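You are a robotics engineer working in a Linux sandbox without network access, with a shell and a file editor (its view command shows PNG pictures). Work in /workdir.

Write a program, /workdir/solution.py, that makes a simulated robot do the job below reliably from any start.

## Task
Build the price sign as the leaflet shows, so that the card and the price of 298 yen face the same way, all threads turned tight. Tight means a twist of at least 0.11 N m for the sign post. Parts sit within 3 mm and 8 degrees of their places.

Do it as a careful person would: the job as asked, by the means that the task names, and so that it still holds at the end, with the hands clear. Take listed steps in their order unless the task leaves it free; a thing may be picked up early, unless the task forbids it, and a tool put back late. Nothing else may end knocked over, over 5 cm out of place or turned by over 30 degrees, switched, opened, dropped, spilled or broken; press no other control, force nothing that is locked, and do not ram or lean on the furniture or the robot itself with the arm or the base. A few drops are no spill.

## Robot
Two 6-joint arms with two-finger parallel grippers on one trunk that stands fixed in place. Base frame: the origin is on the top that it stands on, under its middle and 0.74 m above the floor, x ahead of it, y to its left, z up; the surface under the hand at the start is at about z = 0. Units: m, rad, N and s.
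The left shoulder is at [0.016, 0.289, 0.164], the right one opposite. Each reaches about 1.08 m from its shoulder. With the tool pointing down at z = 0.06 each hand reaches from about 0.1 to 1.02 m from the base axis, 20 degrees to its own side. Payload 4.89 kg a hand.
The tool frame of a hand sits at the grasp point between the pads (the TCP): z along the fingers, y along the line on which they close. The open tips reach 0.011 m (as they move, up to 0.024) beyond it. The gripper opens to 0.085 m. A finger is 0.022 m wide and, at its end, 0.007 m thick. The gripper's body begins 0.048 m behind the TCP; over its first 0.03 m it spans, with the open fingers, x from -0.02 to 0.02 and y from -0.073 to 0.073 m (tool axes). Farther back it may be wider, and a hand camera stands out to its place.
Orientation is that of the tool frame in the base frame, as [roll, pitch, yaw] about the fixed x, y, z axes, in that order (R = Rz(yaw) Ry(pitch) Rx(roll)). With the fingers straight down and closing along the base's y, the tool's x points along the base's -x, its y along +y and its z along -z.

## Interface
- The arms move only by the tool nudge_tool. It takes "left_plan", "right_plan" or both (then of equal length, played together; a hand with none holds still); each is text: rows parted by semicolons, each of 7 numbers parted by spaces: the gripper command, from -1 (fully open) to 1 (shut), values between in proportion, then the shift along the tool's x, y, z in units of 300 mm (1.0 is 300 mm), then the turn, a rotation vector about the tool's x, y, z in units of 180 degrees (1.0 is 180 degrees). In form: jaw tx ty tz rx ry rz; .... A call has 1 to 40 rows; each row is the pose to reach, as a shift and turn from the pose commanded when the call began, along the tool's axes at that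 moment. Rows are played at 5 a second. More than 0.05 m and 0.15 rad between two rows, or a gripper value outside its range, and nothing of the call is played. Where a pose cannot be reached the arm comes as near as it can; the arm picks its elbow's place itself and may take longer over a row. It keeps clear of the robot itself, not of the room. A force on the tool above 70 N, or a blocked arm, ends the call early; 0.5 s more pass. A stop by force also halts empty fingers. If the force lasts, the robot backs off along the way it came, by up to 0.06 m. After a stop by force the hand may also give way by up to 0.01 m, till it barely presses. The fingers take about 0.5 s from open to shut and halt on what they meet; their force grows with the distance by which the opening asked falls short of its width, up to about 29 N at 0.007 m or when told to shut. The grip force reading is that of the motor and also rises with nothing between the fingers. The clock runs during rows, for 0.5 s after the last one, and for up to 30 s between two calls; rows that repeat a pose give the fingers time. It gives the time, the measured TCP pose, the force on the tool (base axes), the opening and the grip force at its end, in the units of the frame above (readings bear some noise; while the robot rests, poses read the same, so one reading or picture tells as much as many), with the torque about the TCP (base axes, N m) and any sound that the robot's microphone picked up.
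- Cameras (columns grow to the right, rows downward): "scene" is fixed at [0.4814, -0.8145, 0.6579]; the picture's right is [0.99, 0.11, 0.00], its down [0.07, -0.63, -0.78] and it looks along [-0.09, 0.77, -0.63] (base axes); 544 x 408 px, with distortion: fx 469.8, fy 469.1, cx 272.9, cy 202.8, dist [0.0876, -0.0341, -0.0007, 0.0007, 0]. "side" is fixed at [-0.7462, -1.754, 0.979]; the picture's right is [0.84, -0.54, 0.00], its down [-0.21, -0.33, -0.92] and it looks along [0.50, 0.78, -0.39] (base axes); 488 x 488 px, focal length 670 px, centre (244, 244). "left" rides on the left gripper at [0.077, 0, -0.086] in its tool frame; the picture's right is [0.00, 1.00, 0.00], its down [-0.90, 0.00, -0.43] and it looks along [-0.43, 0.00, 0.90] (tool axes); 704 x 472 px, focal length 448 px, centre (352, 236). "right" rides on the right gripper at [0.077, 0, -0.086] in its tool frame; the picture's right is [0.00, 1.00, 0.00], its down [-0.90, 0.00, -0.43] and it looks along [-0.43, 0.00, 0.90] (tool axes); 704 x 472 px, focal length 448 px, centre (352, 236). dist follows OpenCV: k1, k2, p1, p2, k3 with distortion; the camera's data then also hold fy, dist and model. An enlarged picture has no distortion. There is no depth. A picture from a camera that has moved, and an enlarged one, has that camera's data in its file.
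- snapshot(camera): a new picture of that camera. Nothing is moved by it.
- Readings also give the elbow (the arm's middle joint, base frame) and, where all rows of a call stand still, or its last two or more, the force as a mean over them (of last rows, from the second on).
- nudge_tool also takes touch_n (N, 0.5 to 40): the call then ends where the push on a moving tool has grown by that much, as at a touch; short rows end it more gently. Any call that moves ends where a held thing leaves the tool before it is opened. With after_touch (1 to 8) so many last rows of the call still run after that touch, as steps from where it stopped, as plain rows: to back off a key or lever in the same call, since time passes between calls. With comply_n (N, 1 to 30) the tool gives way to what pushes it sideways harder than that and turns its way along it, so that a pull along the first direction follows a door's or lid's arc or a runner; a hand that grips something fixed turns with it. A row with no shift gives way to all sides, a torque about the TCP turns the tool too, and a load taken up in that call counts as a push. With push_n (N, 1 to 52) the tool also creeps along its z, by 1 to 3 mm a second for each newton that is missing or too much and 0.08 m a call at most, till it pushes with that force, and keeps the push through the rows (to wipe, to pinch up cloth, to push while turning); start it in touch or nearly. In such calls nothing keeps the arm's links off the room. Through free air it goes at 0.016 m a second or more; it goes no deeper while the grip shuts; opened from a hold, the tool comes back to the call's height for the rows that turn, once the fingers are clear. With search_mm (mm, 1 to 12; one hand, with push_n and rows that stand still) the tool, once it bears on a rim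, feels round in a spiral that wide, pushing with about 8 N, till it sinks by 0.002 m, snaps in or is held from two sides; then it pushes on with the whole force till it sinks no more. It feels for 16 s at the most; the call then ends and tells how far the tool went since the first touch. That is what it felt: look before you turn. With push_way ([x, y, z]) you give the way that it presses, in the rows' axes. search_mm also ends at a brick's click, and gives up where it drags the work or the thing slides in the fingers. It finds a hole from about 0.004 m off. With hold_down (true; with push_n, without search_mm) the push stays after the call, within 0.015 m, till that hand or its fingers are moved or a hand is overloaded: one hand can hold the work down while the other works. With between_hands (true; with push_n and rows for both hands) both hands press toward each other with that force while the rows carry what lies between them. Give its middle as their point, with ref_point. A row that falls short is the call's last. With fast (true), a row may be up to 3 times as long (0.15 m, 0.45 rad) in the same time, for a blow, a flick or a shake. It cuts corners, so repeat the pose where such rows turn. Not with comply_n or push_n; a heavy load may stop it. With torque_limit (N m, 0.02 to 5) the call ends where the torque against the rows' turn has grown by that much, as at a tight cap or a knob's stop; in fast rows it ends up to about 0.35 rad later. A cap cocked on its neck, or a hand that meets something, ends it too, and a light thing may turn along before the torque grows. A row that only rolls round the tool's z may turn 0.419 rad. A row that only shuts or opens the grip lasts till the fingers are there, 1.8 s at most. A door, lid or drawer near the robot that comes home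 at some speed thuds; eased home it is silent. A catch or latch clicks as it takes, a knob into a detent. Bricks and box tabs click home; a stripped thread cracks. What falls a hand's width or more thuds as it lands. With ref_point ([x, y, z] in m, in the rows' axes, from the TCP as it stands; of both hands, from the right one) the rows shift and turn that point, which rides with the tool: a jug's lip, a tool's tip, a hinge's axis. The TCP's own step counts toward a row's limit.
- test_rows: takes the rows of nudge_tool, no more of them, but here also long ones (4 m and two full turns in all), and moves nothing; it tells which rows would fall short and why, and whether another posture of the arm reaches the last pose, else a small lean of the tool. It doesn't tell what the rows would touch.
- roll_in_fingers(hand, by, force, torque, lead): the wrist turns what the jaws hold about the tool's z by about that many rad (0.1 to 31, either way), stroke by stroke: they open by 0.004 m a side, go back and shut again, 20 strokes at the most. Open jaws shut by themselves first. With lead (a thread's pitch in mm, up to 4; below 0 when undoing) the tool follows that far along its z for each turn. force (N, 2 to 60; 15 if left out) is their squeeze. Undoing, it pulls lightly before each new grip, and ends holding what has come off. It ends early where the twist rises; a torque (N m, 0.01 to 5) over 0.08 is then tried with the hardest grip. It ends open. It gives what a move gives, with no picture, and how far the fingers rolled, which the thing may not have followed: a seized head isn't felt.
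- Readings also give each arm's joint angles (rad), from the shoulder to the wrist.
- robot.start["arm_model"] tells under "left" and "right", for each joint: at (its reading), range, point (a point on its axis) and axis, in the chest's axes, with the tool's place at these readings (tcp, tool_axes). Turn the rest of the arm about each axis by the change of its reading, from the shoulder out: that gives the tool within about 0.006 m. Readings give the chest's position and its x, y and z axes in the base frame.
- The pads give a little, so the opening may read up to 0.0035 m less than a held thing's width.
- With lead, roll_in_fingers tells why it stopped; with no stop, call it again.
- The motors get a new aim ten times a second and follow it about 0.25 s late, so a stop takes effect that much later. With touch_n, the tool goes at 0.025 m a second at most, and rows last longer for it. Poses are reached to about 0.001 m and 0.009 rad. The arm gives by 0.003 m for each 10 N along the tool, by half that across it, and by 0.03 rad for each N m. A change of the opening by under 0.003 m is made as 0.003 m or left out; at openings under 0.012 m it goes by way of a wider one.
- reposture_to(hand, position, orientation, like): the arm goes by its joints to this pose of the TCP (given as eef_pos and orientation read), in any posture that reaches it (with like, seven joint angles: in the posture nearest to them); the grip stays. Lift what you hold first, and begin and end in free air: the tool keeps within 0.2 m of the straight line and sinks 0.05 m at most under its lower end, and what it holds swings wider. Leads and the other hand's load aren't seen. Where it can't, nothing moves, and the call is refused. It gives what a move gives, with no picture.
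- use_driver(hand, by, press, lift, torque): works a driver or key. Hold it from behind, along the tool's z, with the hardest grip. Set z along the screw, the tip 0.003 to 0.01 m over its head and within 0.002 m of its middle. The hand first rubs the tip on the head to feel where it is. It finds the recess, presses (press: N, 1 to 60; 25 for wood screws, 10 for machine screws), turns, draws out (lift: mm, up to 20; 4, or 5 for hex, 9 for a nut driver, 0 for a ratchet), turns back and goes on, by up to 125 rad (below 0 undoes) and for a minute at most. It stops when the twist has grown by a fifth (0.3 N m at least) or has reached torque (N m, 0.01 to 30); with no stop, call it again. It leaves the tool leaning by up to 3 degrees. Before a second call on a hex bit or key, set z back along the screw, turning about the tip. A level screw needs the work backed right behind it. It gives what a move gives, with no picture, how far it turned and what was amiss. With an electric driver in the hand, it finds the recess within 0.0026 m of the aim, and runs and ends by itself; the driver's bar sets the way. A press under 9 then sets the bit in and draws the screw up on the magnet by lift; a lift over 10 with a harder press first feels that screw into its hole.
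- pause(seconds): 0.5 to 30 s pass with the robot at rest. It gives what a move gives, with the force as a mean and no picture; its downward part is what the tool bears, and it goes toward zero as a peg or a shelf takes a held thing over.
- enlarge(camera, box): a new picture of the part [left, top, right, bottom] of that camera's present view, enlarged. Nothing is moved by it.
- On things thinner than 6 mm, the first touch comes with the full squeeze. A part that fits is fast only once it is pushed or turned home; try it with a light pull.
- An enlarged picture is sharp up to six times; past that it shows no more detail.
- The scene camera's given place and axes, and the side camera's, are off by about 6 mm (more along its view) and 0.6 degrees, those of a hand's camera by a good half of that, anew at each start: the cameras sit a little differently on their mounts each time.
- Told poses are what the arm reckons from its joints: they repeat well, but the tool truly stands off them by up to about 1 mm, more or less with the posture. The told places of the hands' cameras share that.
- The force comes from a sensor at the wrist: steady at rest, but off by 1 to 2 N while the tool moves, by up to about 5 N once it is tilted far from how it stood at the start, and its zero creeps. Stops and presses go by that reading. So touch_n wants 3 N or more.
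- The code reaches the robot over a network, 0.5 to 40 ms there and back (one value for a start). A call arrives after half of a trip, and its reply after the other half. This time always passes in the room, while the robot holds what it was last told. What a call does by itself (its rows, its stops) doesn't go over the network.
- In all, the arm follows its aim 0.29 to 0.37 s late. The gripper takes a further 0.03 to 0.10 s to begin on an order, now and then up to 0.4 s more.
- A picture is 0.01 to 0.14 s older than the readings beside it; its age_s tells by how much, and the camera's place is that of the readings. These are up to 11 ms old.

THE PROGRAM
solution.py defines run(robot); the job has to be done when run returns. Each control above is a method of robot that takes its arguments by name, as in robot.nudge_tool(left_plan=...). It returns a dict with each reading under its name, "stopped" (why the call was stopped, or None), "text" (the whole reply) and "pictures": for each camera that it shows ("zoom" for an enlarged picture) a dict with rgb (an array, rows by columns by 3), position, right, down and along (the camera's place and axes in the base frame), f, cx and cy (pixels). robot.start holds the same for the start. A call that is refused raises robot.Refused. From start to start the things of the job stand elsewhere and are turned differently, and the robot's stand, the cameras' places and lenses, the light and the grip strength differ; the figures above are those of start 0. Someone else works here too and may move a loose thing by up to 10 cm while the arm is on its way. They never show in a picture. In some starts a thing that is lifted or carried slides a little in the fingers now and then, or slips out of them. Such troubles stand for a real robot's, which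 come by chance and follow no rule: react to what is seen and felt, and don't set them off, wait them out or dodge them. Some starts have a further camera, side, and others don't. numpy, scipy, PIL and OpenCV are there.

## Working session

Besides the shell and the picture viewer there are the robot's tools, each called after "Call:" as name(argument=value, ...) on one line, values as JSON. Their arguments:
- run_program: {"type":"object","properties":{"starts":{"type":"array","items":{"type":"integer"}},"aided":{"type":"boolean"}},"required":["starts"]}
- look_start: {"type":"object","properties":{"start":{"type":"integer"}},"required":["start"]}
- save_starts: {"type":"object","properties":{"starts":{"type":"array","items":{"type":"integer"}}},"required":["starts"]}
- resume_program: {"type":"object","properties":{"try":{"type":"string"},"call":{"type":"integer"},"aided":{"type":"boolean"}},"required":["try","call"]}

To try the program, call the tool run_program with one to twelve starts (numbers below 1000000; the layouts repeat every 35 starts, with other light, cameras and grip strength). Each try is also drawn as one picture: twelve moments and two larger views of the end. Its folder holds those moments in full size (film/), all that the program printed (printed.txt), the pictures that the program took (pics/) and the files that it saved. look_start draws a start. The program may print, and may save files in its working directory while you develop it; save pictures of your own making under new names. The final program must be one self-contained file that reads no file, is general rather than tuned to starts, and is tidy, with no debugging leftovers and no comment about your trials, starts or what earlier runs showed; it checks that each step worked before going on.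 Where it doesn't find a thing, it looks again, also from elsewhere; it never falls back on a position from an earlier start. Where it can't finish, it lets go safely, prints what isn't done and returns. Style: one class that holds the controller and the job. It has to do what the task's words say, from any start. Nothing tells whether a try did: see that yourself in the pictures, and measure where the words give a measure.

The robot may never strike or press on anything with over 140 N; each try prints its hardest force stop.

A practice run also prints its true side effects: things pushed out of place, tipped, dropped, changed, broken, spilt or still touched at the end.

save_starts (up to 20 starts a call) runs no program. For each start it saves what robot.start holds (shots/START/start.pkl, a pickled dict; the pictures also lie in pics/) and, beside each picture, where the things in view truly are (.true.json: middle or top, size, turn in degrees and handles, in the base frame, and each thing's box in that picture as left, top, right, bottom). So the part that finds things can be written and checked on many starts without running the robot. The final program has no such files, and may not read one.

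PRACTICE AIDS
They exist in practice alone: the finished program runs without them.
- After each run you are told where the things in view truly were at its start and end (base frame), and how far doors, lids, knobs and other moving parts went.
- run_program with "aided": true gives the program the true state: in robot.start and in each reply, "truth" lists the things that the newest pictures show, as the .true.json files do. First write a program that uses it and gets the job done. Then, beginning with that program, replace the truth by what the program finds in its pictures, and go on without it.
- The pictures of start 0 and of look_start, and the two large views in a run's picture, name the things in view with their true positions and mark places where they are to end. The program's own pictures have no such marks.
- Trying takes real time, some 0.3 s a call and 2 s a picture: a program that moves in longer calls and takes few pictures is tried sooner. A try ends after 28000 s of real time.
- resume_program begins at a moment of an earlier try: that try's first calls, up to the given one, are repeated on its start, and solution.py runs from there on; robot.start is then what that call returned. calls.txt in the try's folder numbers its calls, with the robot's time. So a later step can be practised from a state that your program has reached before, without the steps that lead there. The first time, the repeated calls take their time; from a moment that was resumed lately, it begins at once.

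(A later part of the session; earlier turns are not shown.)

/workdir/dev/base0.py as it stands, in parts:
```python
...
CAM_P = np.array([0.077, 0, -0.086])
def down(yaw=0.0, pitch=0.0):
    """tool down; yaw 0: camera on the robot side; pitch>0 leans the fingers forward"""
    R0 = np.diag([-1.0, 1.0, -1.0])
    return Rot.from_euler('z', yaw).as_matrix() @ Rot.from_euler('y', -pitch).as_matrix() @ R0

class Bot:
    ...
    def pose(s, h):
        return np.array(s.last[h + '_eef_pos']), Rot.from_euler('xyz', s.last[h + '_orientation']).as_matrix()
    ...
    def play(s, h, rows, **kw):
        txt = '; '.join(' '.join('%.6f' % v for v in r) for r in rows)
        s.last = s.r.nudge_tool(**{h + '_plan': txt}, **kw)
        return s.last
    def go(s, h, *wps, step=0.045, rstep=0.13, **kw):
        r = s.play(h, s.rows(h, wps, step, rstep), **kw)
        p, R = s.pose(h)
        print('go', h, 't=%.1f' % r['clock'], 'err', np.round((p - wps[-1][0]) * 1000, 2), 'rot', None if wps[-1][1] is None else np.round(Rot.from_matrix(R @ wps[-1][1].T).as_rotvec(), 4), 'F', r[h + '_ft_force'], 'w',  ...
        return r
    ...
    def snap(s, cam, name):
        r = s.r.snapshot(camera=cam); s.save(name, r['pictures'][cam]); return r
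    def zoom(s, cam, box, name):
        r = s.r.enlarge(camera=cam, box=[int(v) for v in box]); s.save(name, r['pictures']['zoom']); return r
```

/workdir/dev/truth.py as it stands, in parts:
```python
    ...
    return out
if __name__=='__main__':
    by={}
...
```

View /workdir/dev/leaf.png

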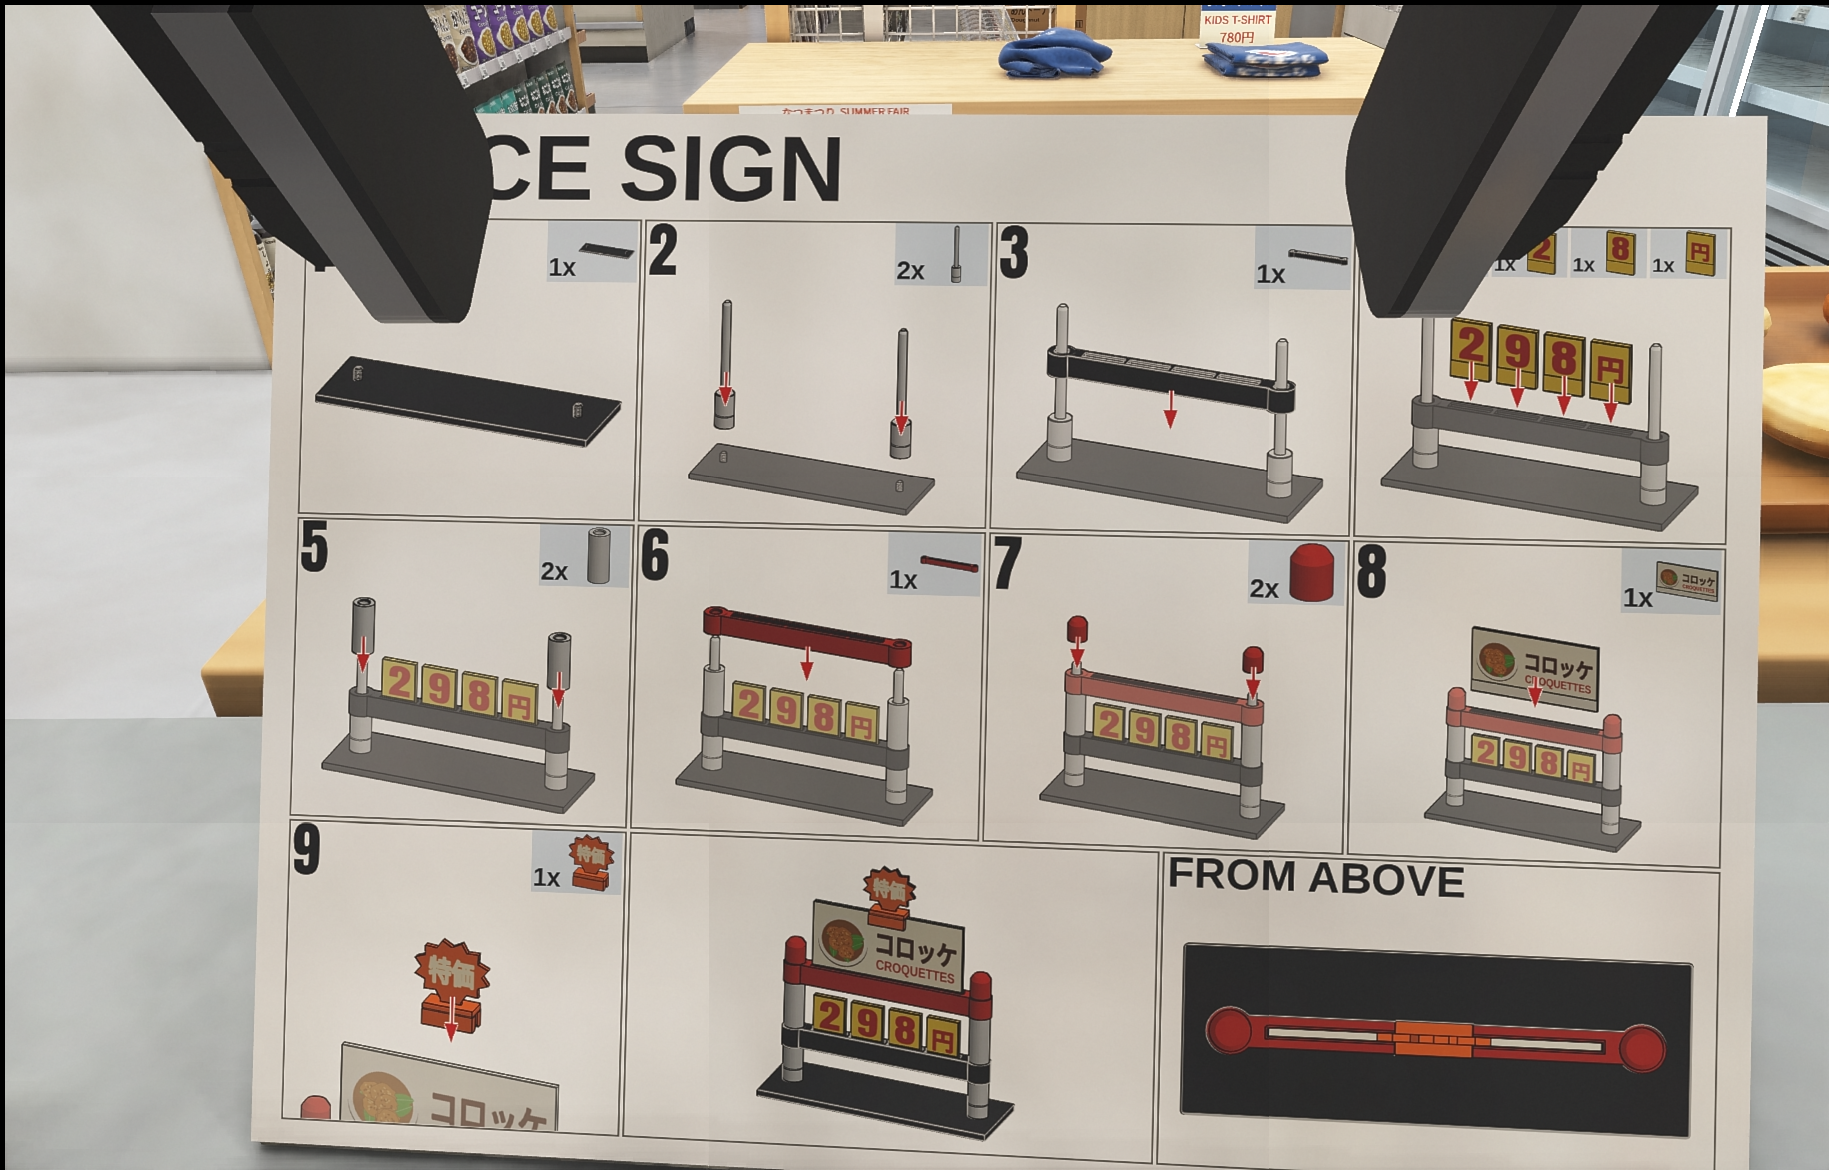

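```bash
cd /workdir; cat dev/base0.py > solution.py; cat >> solution.py <<'EOF'

def view(target, dist, yaw, pitch):
    Q = down(np.radians(yaw), np.radians(pitch))
    along = Q @ np.array([-0.4298, 0, 0.9029])
    cam = np.array(target) - along * dist
    return cam - Q @ CAM_P, Q

def run(robot):
    b = Bot(robot)
    def look(h, name, target, dist, yaw, pitch, zooms=(2.5,), up=0.30):
        p, R = b.pose(h); q, Q = view(target, dist, yaw, pitch)
        b.go(h, (np.array([p[0], p[1], max(p[2], up)]), R), (np.array([q[0], q[1], max(q[2], up)]), Q))
        r = b.go(h, (q, Q))
        s = b.snap(h, name)
        pickle.dump({k: v for k, v in r.items() if k != 'pictures'}, open(name + '_r.pkl', 'wb'))
        for z in zooms:
            b.zoom(h, [352 - 352 / z, 236 - 236 / z, 352 + 352 / z, 236 + 236 / z], name + '_z%d' % z)
    b.go('left', (np.array([0.45, 0.35, 0.35]), down()))
    b.go('right', (np.array([0.66, -0.33, 0.38]), down()), (np.array([0.4, -0.33, 0.38]), down()))
    look('right', 'posts', (0.366, -0.305, 0.07), 0.28, 0, 30, zooms=(1.6,))
    look('right', 'poststop', (0.376, -0.266, 0.155), 0.17, 0, 10, zooms=(5,))
    look('right', 'foot', (0.32, -0.03, 0.0), 0.30, 0, -10, zooms=(1.5,))
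    look('right', 'tube', (0.399, -0.116, 0.03), 0.19, 0, 10, zooms=(4,))
    look('right', 'red', (0.159, -0.022, 0.02), 0.26, 0, -15, zooms=(1.5,))
    look('right', 'flag', (0.199, -0.269, 0.03), 0.22, 100, 25, zooms=(3,))
    look('right', 'cap', (0.259, -0.307, 0.013), 0.19, 45, 10, zooms=(5,))
    b.go('right', (np.array([0.35, -0.35, 0.35]), down()))
    look('left', 'tiles', (0.267, 0.263, 0.04), 0.25, -12, 20, zooms=(1.5,))
    look('left', 'card', (0.494, 0.186, 0.05), 0.25, -4, 20, zooms=(1.8,))
    look('left', 'black', (0.102, 0.205, 0.02), 0.26, -120, -15, zooms=(1.5,))
    look('left', 'flagb', (0.199, -0.269, 0.03), 0.22, -80, 25, zooms=(3,))
EOF
```

```text
(no output)
```

Call:
run_program(starts=[0])

```text
start 0: the program ran to its end; ended at 51 s after 47 calls; force stops 0; side effects: none; picture: runs/004_start0/film.png
truly, at the start (base frame, m): spacer tube middle [0.399, -0.116, 0.026], turned -67.0 degrees; red end cap middle [0.259, -0.307, 0.013], turned 79.0 degrees; spacer tube middle [0.276, -0.398, 0.026], turned -49.0 degrees; red end cap middle [0.441, -0.404, 0.013], turned 87.0 degrees; black price rail middle [0.102, 0.205, 0.011], turned -38.0 degrees; red card rail middle [0.159, -0.022, 0.011], turned -102.0 degrees; yen tile middle [0.288, 0.361, 0.034], turned -102.0 degrees; eight tile middle [0.267, 0.263, 0.034], turned -102.0 degrees; two tile middle [0.257, 0.214, 0.034], turned -102.0 degrees; nine tile middle [0.246, 0.165, 0.034], turned -102.0 degrees; croquette card middle [0.494, 0.186, 0.051], turned -94.0 degrees; orange offer flag middle [0.199, -0.269, 0.033], turned -168.0 degrees; sign post middle [0.376, -0.266, 0.088], turned 77.0 degrees; sign post middle [0.357, -0.343, 0.088],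 turned 77.0 degrees; price sign leaflet middle [0.603, -0.205, 0.133], turned -94.0 degrees; card rack middle [0.495, 0.186, 0.01], turned -94.0 degrees
truly, at the end (base frame, m): spacer tube middle [0.399, -0.116, 0.026], turned -67.0 degrees; red end cap middle [0.259, -0.307, 0.013], turned 79.0 degrees; spacer tube middle [0.276, -0.398, 0.026], turned -49.0 degrees; red end cap middle [0.441, -0.404, 0.013], turned 87.0 degrees; black price rail middle [0.102, 0.205, 0.011], turned -38.0 degrees; red card rail middle [0.159, -0.022, 0.011], turned -102.0 degrees; yen tile middle [0.288, 0.361, 0.034], turned -102.0 degrees; eight tile middle [0.267, 0.263, 0.034], turned -102.0 degrees; two tile middle [0.257, 0.214, 0.034], turned -102.0 degrees; nine tile middle [0.246, 0.165, 0.034], turned -102.0 degrees; croquette card middle [0.494, 0.186, 0.051], turned -94.0 degrees; orange offer flag middle [0.199, -0.269, 0.033], turned -168.0 degrees; sign post middle [0.376, -0.266, 0.088], turned 77.0 degrees; sign post middle [0.357, -0.343, 0.088], turned 77.0 degrees; peg block middle [0.366, -0.305, 0.012], turned -103.0 degrees; sign foot middle [0.31, -0.04, 0.011], turned -90.0 degrees
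, 0.8] w 0.0852 stop None q [0.499, -0.023, 0.0, 2.293, 2.424, 1.653, 0.492] []
go right t=20.8 err [ 0.06 -1.1   0.4 ] rot [-0.0035 -0.0038  0.0003] F [0.0, 0.0, 0.4] w 0.0852 stop None q [0.859, -0.19, 0.0, 1.836, 1.475, 1.379, 0.843] []
go right t=22.1 err [-0.34  1.   -0.48] rot [0.0035 0.0032 0.0017] F [0.1, 0.4, 0.5] w 0.0852 stop None q [0.859, -0.105, 0.0, 2.107, 1.829, 1.368, 0.84] []
go right t=26.1 err [-7.03 45.25 -0.2 ] rot [-0.0822  0.0744 -0.2451] F [0.6, 0.0, -0.1] w 0.0852 stop None q [-0.681, -1.018, 0.0, 2.154, 0.862, 1.321, -2.199] []
go right t=26.9 err [ -7.13  45.25 173.73] rot [-0.0833  0.0772 -0.244 ] F [0.7, 0.3, 0.0] w 0.0852 stop None q [-0.674, -1.016, 0.0, 2.157, 0.869, 1.323, -2.19] []
go right t=28.1 err [-40.75  33.35   0.2 ] rot [ 0.195  -0.001   0.6852] F [0.3, 0.4, -0.3] w 0.0852 stop None q [-0.67, -1.016, 0.0, 2.154, 0.876, 1.323, -2.168] []
go right t=29.0 err [-39.75  32.25 197.76] rot [ 0.1871 -0.0021  0.6664] F [0.5, 0.1, -0.3] w 0.0852 stop None q [-0.665, -1.025, 0.0, 2.171, 0.897, 1.323, -2.145] []
go right t=32.2 err [ 0.1 -0.5  0.2] rot [0.0016 0.     0.0006] F [-0.3, 0.4, -0.2] w 0.0852 stop None q [-0.232, -0.545, 0.0, 1.95, 1.405, 1.569, -0.232] []
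go left t=34.6 err [0.33 0.22 0.  ] rot [ 0.0015 -0.0002 -0.0016] F [-0.7, 0.1, -0.1] w 0.0852 stop None q [-0.361, -1.314, 0.0, 2.269, 1.253, 1.386, -0.545] []
go left t=35.9 err [-0.67  0.32 45.22] rot [ 0.0015 -0.0002 -0.0016] F [-0.4, 0.0, -0.1] w 0.0852 stop None q [-0.351, -1.492, 0.0, 2.508, 1.316, 1.389, -0.534] []
go left t=38.6 err [1.02 0.17 0.  ] rot [ 0.0006  0.     -0.0016] F [-0.8, 0.5, -0.1] w 0.0852 stop None q [0.29, -0.367, 0.0, 2.108, 2.084, 1.644, 0.206] []
go left t=39.9 err [-0.48  0.67 -0.28] rot [-0.0015  0.0002  0.0057] F [-0.4, 0.0, -0.2] w 0.0852 stop None q [0.291, -0.227, 0.0, 2.374, 2.487, 1.648, 0.216] []
go left t=44.6 err [ 0.37 -0.32  0.7 ] rot [ 0.0022 -0.0006 -0.    ] F [-0.8, -0.5, -0.4] w 0.0852 stop None q [1.03, -0.628, 0.0, 2.098, 1.34, 1.801, -1.049] []
go left t=45.9 err [ 0.17 -0.12  0.02] rot [0.0027 0.0002 0.0022] F [-0.8, 0.2, -0.3] w 0.0852 stop None q [1.03, -0.6, 0.0, 2.416, 1.682, 1.799, -1.047] []
go left t=49.3 err [-2.57  0.75  1.8 ] rot [-0.0035 -0.0012 -0.0071] F [0.3, 1.0, 1.5] w 0.0852 stop None q [1.115, 0.117, 0.0, 1.728, 2.269, 1.45, -0.262] []
go left t=50.6 err [-0.87 -0.25 81.03] rot [-0.0019  0.0011  0.001 ] F [0.7, 0.3, 1.2] w 0.0852 stop None q [1.114, 0.211, 0.0, 1.881, 2.515, 1.452, -0.257] []
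```

```bash
cd /workdir; cat > dev/mont.py <<'EOF'
import sys, cv2, numpy as np
def montage(out, files, cols=2, size=None, label=True):
    ims=[]
    for f in files:
        im=cv2.imread(f) if isinstance(f,str) else f.copy()
        if size is None: size=(im.shape[1],im.shape[0])
        im=cv2.resize(im,size,interpolation=cv2.INTER_AREA if im.shape[1]>size[0] else cv2.INTER_CUBIC)
        if label and isinstance(f,str): cv2.putText(im,f.split('/')[-1][:-4],(4,16),0,0.55,(255,0,255),1)
        ims.append(im)
    while len(ims)%cols: ims.append(np.zeros_like(ims[0]))
    cv2.imwrite(out,np.vstack([np.hstack(ims[i:i+cols]) for i in range(0,len(ims),cols)]))
if __name__=='__main__':
    a=sys.argv[1:]
    size=None
    if 'x' in a[2] and a[2][0].isdigit(): size=tuple(int(v) for v in a.pop(2).split('x'))
    montage(a[0],a[2:],int(a[1]),size)
EOF
cd runs/004_start0; cut -c1-220 printed.txt | head -14; python3 ../../dev/mont.py ../../dev/m1.png 2 posts_z1.png poststop_z5.png foot_z1.png tube_z4.png red_z1.png flagb_z3.png;  python3 ../../dev/mont.py ../../dev/m2.png 2 tiles.png card_z1.png black_z1.png cap.png flag.png posts.png
```

```text
go left t=1.9 err [-0.5 -0.4 -0.2] rot [-0.0036 -0.002  -0.0006] F [-0.2, -0.4, 0.1] w 0.0852 stop None q [-0.169, -0.284, 0.0, 1.805, 1.522, 1.567, -0.169] []
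go right t=4.2 err [-0.5  0.5 -0.1] rot [-0.0006 -0.005   0.0016] F [0.2, 0.2, 0.3] w 0.0852 stop None q [-0.131, -0.393, 0.0, 1.798, 1.408, 1.569, -0.133] []
go right t=5.9 err [1.44 0.8  0.8 ] rot [-0.0031  0.0046 -0.0012] F [-0.4, -0.6, 0.3] w 0.0852 stop None q [-0.469, -1.349, 0.0, 2.36, 1.484, 1.347, -0.415] []
go right t=7.2 err [ 1.74  2.1  35.91] rot [0.0014 0.0016 0.0004] F [-0.1, -0.8, 0.6] w 0.0852 stop None q [-0.463, -1.485, 0.0, 2.543, 1.532, 1.346, -0.408] []
go right t=9.3 err [ 0.95 -0.6  -0.1 ] rot [-0.0006 -0.0005 -0.0037] F [-0.4, 0.2, 0.0] w 0.0852 stop None q [0.072, -0.525, 0.0, 2.124, 1.772, 1.585, 0.075] []
go right t=10.3 err [-1.15  0.1   0.55] rot [-0.0006 -0.0015 -0.0057] F [-0.1, -0.3, 0.5] w 0.0852 stop None q [0.075, -0.499, 0.0, 2.311, 1.988, 1.585, 0.079] []
go right t=12.7 err [-1.15 -1.   -0.2 ] rot [0.0006 0.0005 0.0015] F [0.0, 0.1, 0.3] w 0.0852 stop None q [0.661, -0.066, 0.0, 1.728, 1.525, 1.464, 0.651] []
go right t=14.0 err [0.05 0.4  0.32] rot [0.0026 0.0015 0.0011] F [0.0, -0.1, 0.7] w 0.0852 stop None q [0.66, 0.0, 0.0, 1.951, 1.812, 1.461, 0.651] []
go right t=16.1 err [-0.05  0.7   0.4 ] rot [-0.0055 -0.0015  0.0006] F [-0.2, 0.2, 0.5] w 0.0852 stop None q [0.503, -0.23, 0.0, 1.939, 1.862, 1.658, 0.494] []
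go right t=17.8 err [-0.05  0.4   0.06] rot [0.0016 0.0005 0.0019] F [-0.1, -0.3, 0.8] w 0.0852 stop None q [0.499, -0.023, 0.0, 2.293, 2.424, 1.653, 0.492] []
go right t=20.8 err [ 0.06 -1.1   0.4 ] rot [-0.0035 -0.0038  0.0003] F [0.0, 0.0, 0.4] w 0.0852 stop None q [0.859, -0.19, 0.0, 1.836, 1.475, 1.379, 0.843] []
go right t=22.1 err [-0.34  1.   -0.48] rot [0.0035 0.0032 0.0017] F [0.1, 0.4, 0.5] w 0.0852 stop None q [0.859, -0.105, 0.0, 2.107, 1.829, 1.368, 0.84] []
go right t=26.1 err [-7.03 45.25 -0.2 ] rot [-0.0822  0.0744 -0.2451] F [0.6, 0.0, -0.1] w 0.0852 stop None q [-0.681, -1.018, 0.0, 2.154, 0.862, 1.321, -2.199] []
go right t=26.9 err [ -7.13  45.25 173.73] rot [-0.0833  0.0772 -0.244 ] F [0.7, 0.3, 0.0] w 0.0852 stop None q [-0.674, -1.016, 0.0, 2.157, 0.869, 1.323, -2.19] []
```

View /workdir/dev/m1.png

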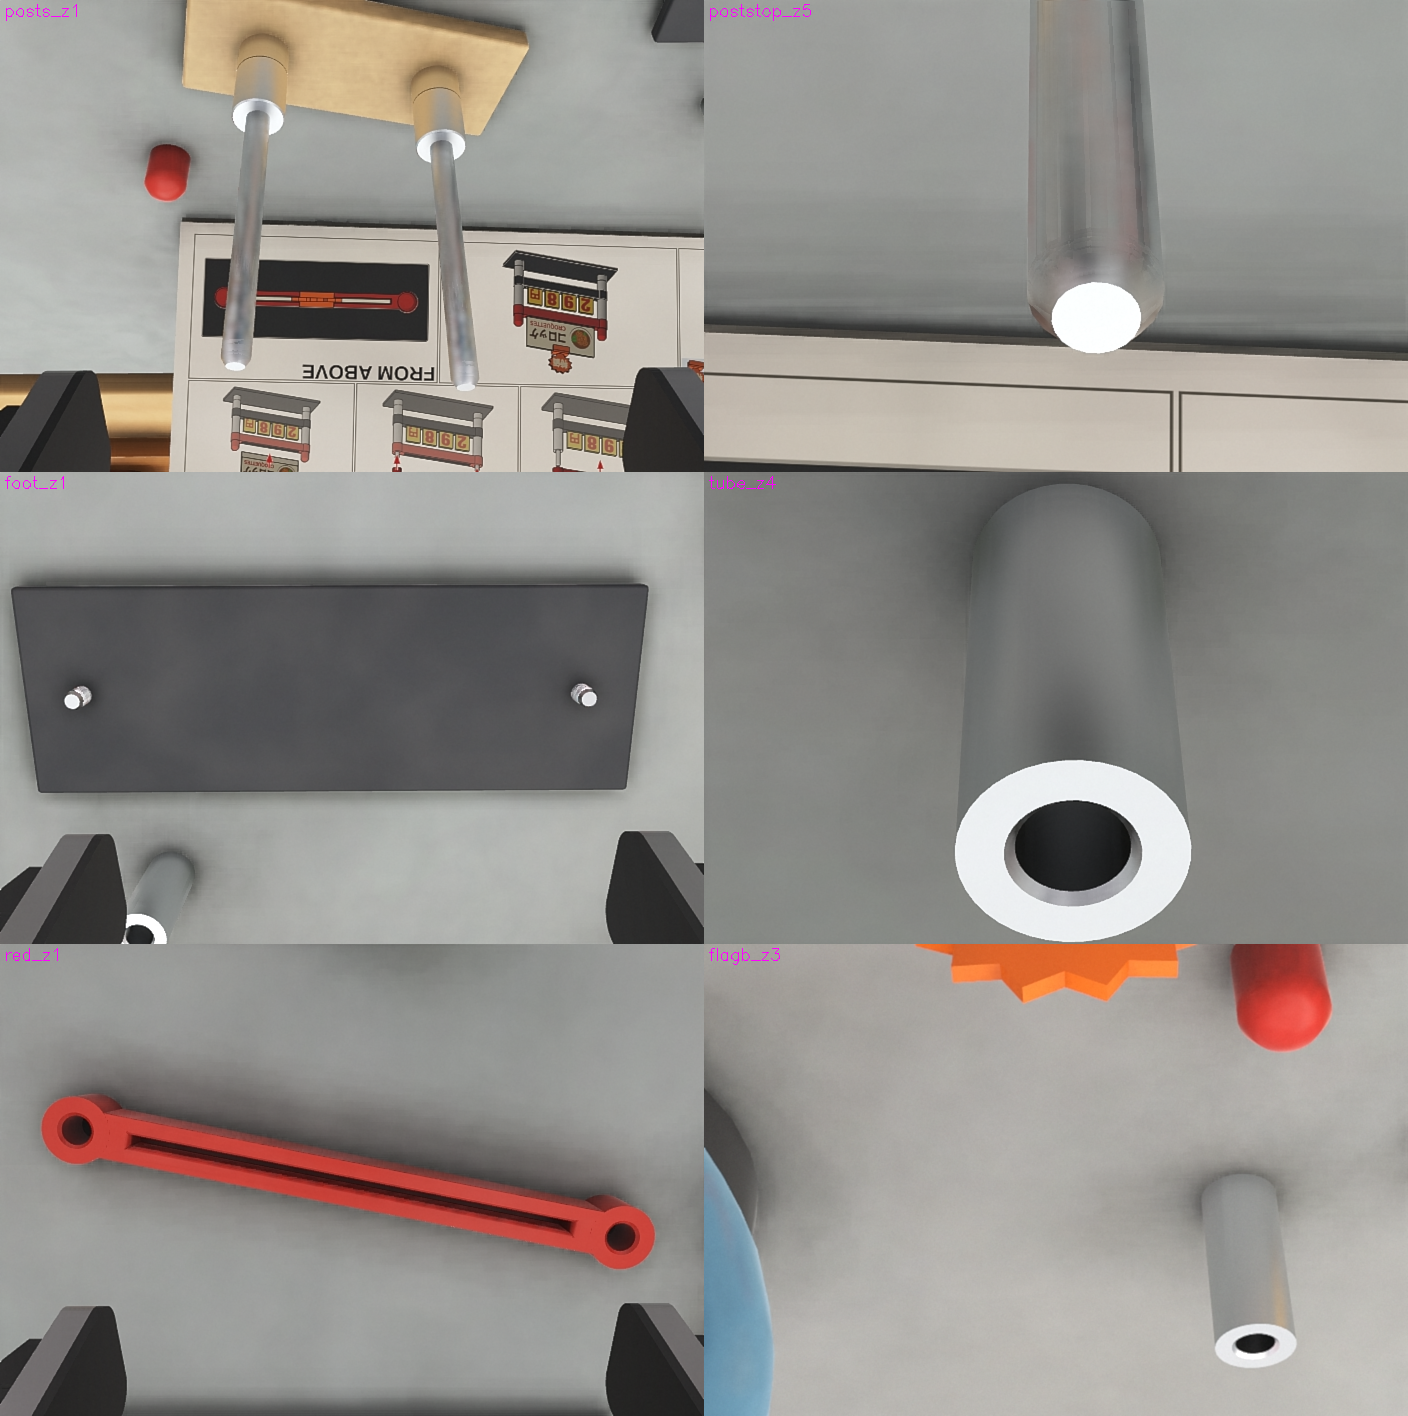

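View /workdir/dev/m2.png

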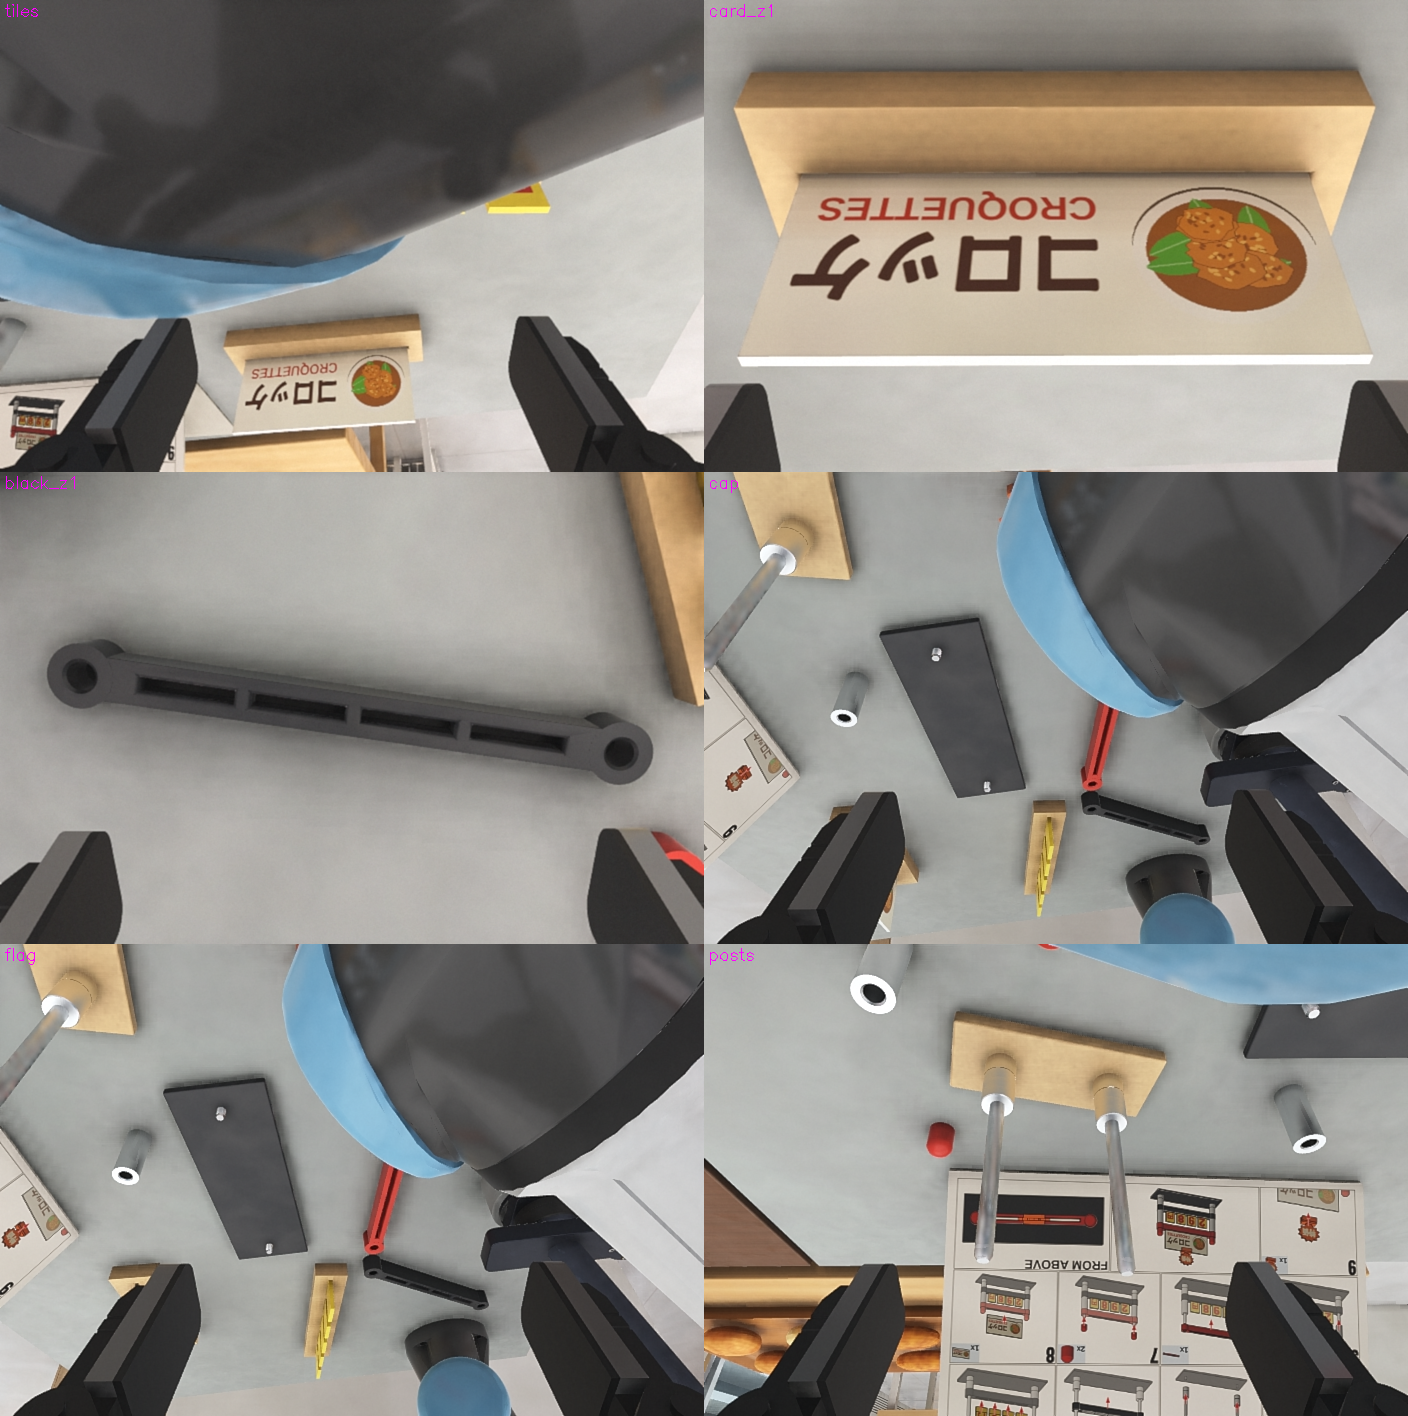

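View /workdir/runs/004_start0/film.png

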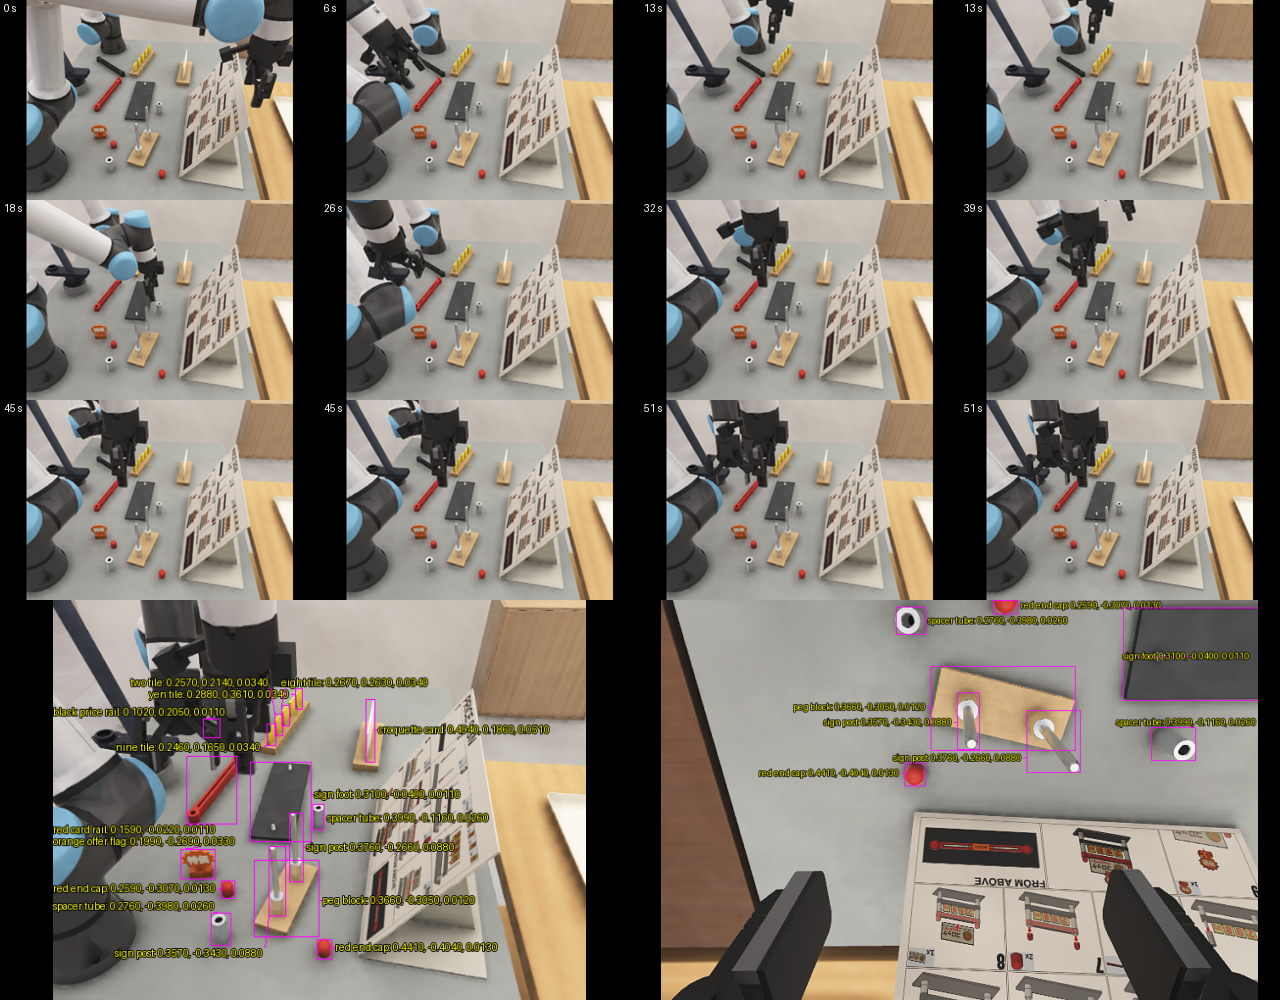

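```bash
cd /workdir; cat dev/base0.py > solution.py; cat >> solution.py <<'EOF'

def view(target, dist, yaw, pitch, roll=0):
    Q = down(np.radians(yaw), np.radians(pitch)) @ Rot.from_euler('x', np.radians(roll)).as_matrix()
    along = Q @ np.array([-0.4298, 0, 0.9029])
    cam = np.array(target) - along * dist
    return cam - Q @ CAM_P, Q

def run(robot):
    b = Bot(robot)
    def keep(name):
        pickle.dump({k: v for k, v in b.last.items() if k != 'pictures'}, open(name + '_r.pkl', 'wb'))
    b.go('left', (np.array([0.5, 0.45, 0.35]), down()))
    b.go('right', (np.array([0.66, -0.33, 0.38]), down()), (np.array([0.45, -0.33, 0.38]), down()))
    h = 'left'
    b.go(h, (np.array([0.45, 0.55, 0.12]), down()))
    for j in (-1, -0.3, 0.4, 0.8, 1, -1):
        b.jaw[h] = j
        r = b.play(h, [[j, 0, 0, 0, 0, 0, 0]] * 5)
        print(j, r['clock'], r[h + '_grip_width'], r[h + '_grip_force'], r[h + '_eef_pos'], r[h + '_orientation'])
        n = 'f%d' % b.n; b.n += 1; keep(n)
        b.snap(h, n)
        if j == -1 and b.n == 1:
            b.zoom(h, [0, 295, 264, 472], n + '_a'); b.zoom(h, [440, 295, 704, 472], n + '_b')
        if j == 0.8: b.zoom(h, [220, 295, 484, 472], n + '_a')
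    T = np.array([0.45, 0.50, 0.10])
    for i in range(4): b.go(h, (T, down()))
    for d in (0.3, 0.3, 0.3, 1, -0.3, -0.3, -1):
        r = b.play(h, [[-1, d / 300, 0, 0, 0, 0, 0]]); print(d, r[h + '_eef_pos'], r[h + '_orientation'], r['clock'])
    for i in range(3):
        r = b.play(h, [[-1, 0, 0, 0, 0, 0, 0]]); print(0, r[h + '_eef_pos'], r[h + '_orientation'], r['clock'])
    print(robot.test_rows(left_plan='-1 0 0 0 0 0 0.5; -1 0.9 0 0 0 0 0.5; -1 1.2 -0.3 0 0 0 0.5'))
    print(robot.test_rows(left_plan='-1 0 0 0 0 0 0.5'))
    print(robot.test_rows(left_plan='-1 0 0 0 0 0 0.5; -1 0 0 0 0 0 0.99; -1 0 0 0 0 0 1.2'))
    # the two hands look at each other
    b.go('left', (np.array([0.45, 0.45, 0.3]), down()), (np.array([0.40, 0.15, 0.22]), down()))
    keep('side')
    b.go('right', view((0.38, 0.15, 0.33), 0.36, 90, 60))
    b.snap('right', 'side1'); keep('side1')
    b.go('left', (np.array([0.40, 0.15, 0.22]), down(np.pi / 2)))
    b.snap('right', 'side2'); keep('side2')
    b.go('left', (np.array([0.40, 0.15, 0.22]), down(np.pi)))
    b.snap('right', 'side3'); keep('side3')
    b.go('left', (np.array([0.40, 0.15, 0.22]), down(np.pi / 2)), (np.array([0.40, 0.15, 0.22]), down(0)),(np.array([0.40, 0.15, 0.22]), down(-np.pi / 2)))
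    b.snap('right', 'side4'); keep('side4')
    b.snap('scene', 'scene4')
EOF
```

```text
(no output)
```

Call:
run_program(starts=[0], aided=true)

```text
start 0: the program ran to its end; ended at 52 s after 45 calls; force stops 0; side effects: none; picture: runs/005_start0/film.png
truly, at the start (base frame, m): spacer tube middle [0.399, -0.116, 0.026], turned -67.0 degrees; red end cap middle [0.259, -0.307, 0.013], turned 79.0 degrees; spacer tube middle [0.276, -0.398, 0.026], turned -49.0 degrees; red end cap middle [0.441, -0.404, 0.013], turned 87.0 degrees; black price rail middle [0.102, 0.205, 0.011], turned -38.0 degrees; red card rail middle [0.159, -0.022, 0.011], turned -102.0 degrees; yen tile middle [0.288, 0.361, 0.034], turned -102.0 degrees; eight tile middle [0.267, 0.263, 0.034], turned -102.0 degrees; two tile middle [0.257, 0.214, 0.034], turned -102.0 degrees; nine tile middle [0.246, 0.165, 0.034], turned -102.0 degrees; croquette card middle [0.494, 0.186, 0.051], turned -94.0 degrees; orange offer flag middle [0.199, -0.269, 0.033], turned -168.0 degrees; sign post middle [0.376, -0.266, 0.088], turned 77.0 degrees; sign post middle [0.357, -0.343, 0.088], turned 77.0 degrees; price sign leaflet middle [0.603, -0.205, 0.133], turned -94.0 degrees; card rack middle [0.495, 0.186, 0.01], turned -94.0 degrees
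truly, at the end (base frame, m): spacer tube middle [0.399, -0.116, 0.026], turned -67.0 degrees; red end cap middle [0.259, -0.307, 0.013], turned 79.0 degrees; spacer tube middle [0.276, -0.398, 0.026], turned -49.0 degrees; red end cap middle [0.441, -0.404, 0.013], turned 87.0 degrees; black price rail middle [0.102, 0.205, 0.011], turned -38.0 degrees; red card rail middle [0.159, -0.022, 0.011], turned -102.0 degrees; yen tile middle [0.288, 0.361, 0.034], turned -102.0 degrees; eight tile middle [0.267, 0.263, 0.034], turned -102.0 degrees; two tile middle [0.257, 0.214, 0.034], turned -102.0 degrees; nine tile middle [0.246, 0.165, 0.034], turned -102.0 degrees; croquette card middle [0.494, 0.186, 0.051], turned -94.0 degrees; orange offer flag middle [0.199, -0.269, 0.033], turned -168.0 degrees; sign post middle [0.376, -0.266, 0.088], turned 77.0 degrees; sign post middle [0.357, -0.343, 0.088], turned 77.0 degrees; card rack middle [0.495, 0.186, 0.01], turned -94.0 degrees; tile rack middle [0.267, 0.263, 0.01], turned -102.0 degrees
ntre': [0.102, 0.205, 0.011], 'size': [0.235, 0.025, 0.022], 'yaw': -38.0, 'tilt': 0, 'foot_top_z': [0.0, 0.022]}, {'name': 'red card rail', 'centre': [0.159, -0.022, 0.011], 'size': [0.235, 0.025, 0.022], 'yaw': -102.0, 'tilt': 0, 'foot_top_z': [0.0, 0.022]}, {'name': 'yen tile', 'centre': [0.288, 0.361, 0.034], 'size': [0.036, 0.005, 0.056], 'yaw': -102.0, 'tilt': 0, 'foot_top_z': [0.006, 0.062]}, {'name': 'eight tile', 'centre': [0.267, 0.263, 0.034], 'size': [0.036, 0.005, 0.056], 'yaw': -102.0, 'tilt': 0, 'foot_top_z': [0.006, 0.062]}, {'name': 'two tile', 'centre': [0.257, 0.214, 0.034], 'size': [0.036, 0.005, 0.056], 'yaw': -102.0, 'tilt': 0, 'foot_top_z': [0.006, 0.062]}, {'name': 'nine tile', 'centre': [0.246, 0.165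, 0.034], 'size': [0.036, 0.005, 0.056], 'yaw': -102.0, 'tilt': 0, 'foot_top_z': [0.006, 0.062]}, {'name': 'croquette card', 'centre': [0.494, 0.186, 0.051], 'size': [0.17, 0.004, 0.09], 'yaw': -94.0, 'tilt': 1, 'foot_top_z': [0.006, 0.096]}, {'name': 'orange offer flag', 'centre': [0.199, -0.269, 0.033], 'size': [0.058, 0.018, 0.065], 'yaw': -168.0, 'tilt': 0, 'foot_top_z': [0.0, 0.065]}, {'name': 'sign post', 'centre': [0.376, -0.266, 0.088], 'size': [0.022, 0.022, 0.151], 'yaw': 77.0, 'tilt': 0, 'foot_top_z': [0.012, 0.163]}, {'name': 'sign post', 'centre': [0.357, -0.343, 0.088], 'size': [0.022, 0.022, 0.151], 'yaw': 77.0, 'tilt': 0, 'foot_top_z': [0.012, 0.163]}, {'name': 'five tile', 'centre': [0.278, 0.312, 0.034], 'size': [0.036, 0.005, 0.056], 'yaw': -102.0, 'tilt': 0, 'foot_top_z': [0.006, 0.062]}, {'name': 'tile rack', 'centre': [0.267, 0.263, 0.01], 'size': [0.26, 0.044, 0.02], 'yaw': -102.0, 'tilt': 0, 'foot_top_z': [0.0, 0.02]}], 'pictures': {}}
go left t=34.6 err [-0.2  0.   0.5] rot [0.0056 0.     0.0016] F [-0.4, 0.3, 0.2] w 0.0852 stop None q [0.36, -0.14, 0.0, 2.026, 1.885, 1.574, 0.361] []
go right t=38.3 err [ 0.2  -0.52  0.29] rot [-0.0022 -0.0018 -0.0063] F [1.6, -1.6, -0.2] w 0.0852 stop None q [-0.063, -0.435, 0.0, 2.098, 1.569, 0.527, -1.682] []
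go left t=41.6 err [ 0.1 -0.4  0.3] rot [ 0.      0.0016 -0.0022] F [0.2, 0.1, 0.5] w 0.0852 stop None q [0.358, -0.138, 0.0, 2.026, 1.887, 1.571, 1.927] []
go left t=44.3 err [ 0.3  2.  -0.2] rot [-0.0031  0.0027 -0.429 ] F [-0.4, -1.0, 0.2] w 0.0852 stop None q [0.351, -0.143, 0.0, 2.032, 1.888, 1.567, 3.063] []
go left t=52.0 err [ 0.2 -0.3 -0.3] rot [-0.005  -0.0036  0.0002] F [0.1, 0.3, 0.1] w 0.0852 stop None q [0.356, -0.143, 0.0, 2.033, 1.895, 1.567, -1.216] []
```

```bash
cd /workdir/runs/005_start0; sed "s/'truth'.*//" printed.txt | cut -c1-700 | head -32; python3 ../../dev/mont.py ../../dev/m1.png 2 f0_a.png f0_b.png f3.png f3_a.png side1.png side2.png side3.png side4.png
```

```text
go left t=2.3 err [-0.6 -0.2  0. ] rot [-0.0036  0.     -0.0006] F [1.1, -0.2, -0.2] w 0.0852 stop None q [-0.379, -0.171, 0.0, 1.717, 1.546, 1.567, -0.379] []
go right t=5.2 err [0.8 0.7 0.4] rot [0.0004 0.     0.0016] F [0.2, 0.2, 0.1] w 0.0852 stop None q [-0.113, -0.265, 0.0, 1.712, 1.449, 1.571, -0.115] []
go left t=7.1 err [0.  0.9 0. ] rot [-0.0036 -0.      0.0006] F [0.3, -0.1, 0.4] w 0.0852 stop None q [-0.656, -0.073, 0.0, 2.257, 2.182, 1.569, -0.656] []
-1 8.8 0.0852 0.0 [0.4501, 0.5508, 0.1201] [3.141, 0.0, -3.14]
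-0.3 10.8 0.0553 0.0 [0.4501, 0.5508, 0.1201] [3.141, 0.0, -3.14]
0.4 12.8 0.0252 0.0 [0.4501, 0.5508, 0.1201] [3.141, 0.0, -3.14]
0.8 14.7 0.0088 0.0 [0.4501, 0.5508, 0.1201] [3.141, 0.0, -3.14]
1 16.7 0.0 23.2 [0.4501, 0.5508, 0.1201] [3.141, 0.0, -3.14]
-1 19.0 0.0852 0.0 [0.4501, 0.5508, 0.1201] [3.141, 0.0, -3.14]
go left t=20.1 err [ 0.4 -0.5 -0.1] rot [0.0016 0.     0.0016] F [0.5, 0.3, 0.3] w 0.0852 stop None q [-0.543, -0.072, 0.0, 2.32, 2.25, 1.573, -0.543] []
go left t=21.0 err [-0.1  0.7  0.1] rot [-0.0006  0.     -0.0076] F [0.1, -0.1, 0.9] w 0.0852 stop None q [-0.546, -0.072, 0.0, 2.32, 2.248, 1.571, -0.555] []
go left t=21.9 err [ 0.1 -0.3  0. ] rot [-0.0004 -0.      0.0016] F [0.4, 0.1, 0.7] w 0.0852 stop None q [-0.545, -0.072, 0.0, 2.32, 2.248, 1.571, -0.543] []
go left t=22.7 err [ 0.1 -0.3  0. ] rot [-0.0004 -0.      0.0016] F [0.1, 0.3, 1.0] w 0.0852 stop None q [-0.545, -0.072, 0.0, 2.32, 2.248, 1.571, -0.543] []
0.3 [0.4492, 0.4994, 0.1001] [3.142, 0.0, -3.14] 23.6
0.3 [0.4492, 0.4994, 0.1001] [3.142, 0.0, -3.14] 24.5
0.3 [0.4492, 0.4994, 0.1001] [3.142, 0.0, -3.14] 25.3
1 [0.4482, 0.4994, 0.1] [3.142, 0.0, -3.14] 26.2
-0.3 [0.4482, 0.4994, 0.0999] [3.142, 0.0, -3.14] 27.1
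-0.3 [0.4482, 0.4994, 0.0999] [3.142, 0.0, -3.14] 27.9
-1 [0.4493, 0.4995, 0.0999] [3.142, 0.0, -3.14] 28.8
0 [0.4493, 0.4995, 0.0999] [3.142, 0.0, -3.14] 29.7
0 [0.4493, 0.4995, 0.0999] [3.142, 0.0, -3.14] 30.5
0 [0.4493, 0.4995, 0.0999] [3.142, 0.0, -3.14] 31.4
{'stopped': None, 'text': "left hand would fall short: row 2, 3 (row 2: the arm would meet the robot's body; short by 0.059 m and 0.0 rad; no clear posture reaches the last pose from here)", 'left hand would fall short': "row 2, 3 (row 2: the arm would meet the robot's body; short by 0.059 m and 0.0 rad; no clear posture reaches the last pose from here)", 
{'stopped': None, 'text': 'every row is in reach', 'every row is in reach': '', 
{'stopped': None, 'text': 'left hand would fall short: row 2, 3 (row 2: joint 6 at its end (1 is at the shoulder); short by 0.002 m and 0.593 rad; another posture of the arm reaches the last pose)', 'left hand would fall short': 'row 2, 3 (row 2: joint 6 at its end (1 is at the shoulder); short by 0.002 m and 0.593 rad; another posture of the arm reaches the last pose)', 
go left t=34.6 err [-0.2  0.   0.5] rot [0.0056 0.     0.0016] F [-0.4, 0.3, 0.2] w 0.0852 stop None q [0.36, -0.14, 0.0, 2.026, 1.885, 1.574, 0.361] []
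go right t=38.3 err [ 0.2  -0.52  0.29] rot [-0.0022 -0.0018 -0.0063] F [1.6, -1.6, -0.2] w 0.0852 stop None q [-0.063, -0.435, 0.0, 2.098, 1.569, 0.527, -1.682] []
go left t=41.6 err [ 0.1 -0.4  0.3] rot [ 0.      0.0016 -0.0022] F [0.2, 0.1, 0.5] w 0.0852 stop None q [0.358, -0.138, 0.0, 2.026, 1.887, 1.571, 1.927] []
go left t=44.3 err [ 0.3  2.  -0.2] rot [-0.0031  0.0027 -0.429 ] F [-0.4, -1.0, 0.2] w 0.0852 stop None q [0.351, -0.143, 0.0, 2.032, 1.888, 1.567, 3.063] []
go left t=52.0 err [ 0.2 -0.3 -0.3] rot [-0.005  -0.0036  0.0002] F [0.1, 0.3, 0.1] w 0.0852 stop None q [0.356, -0.143, 0.0, 2.033, 1.895, 1.567, -1.216] []
```

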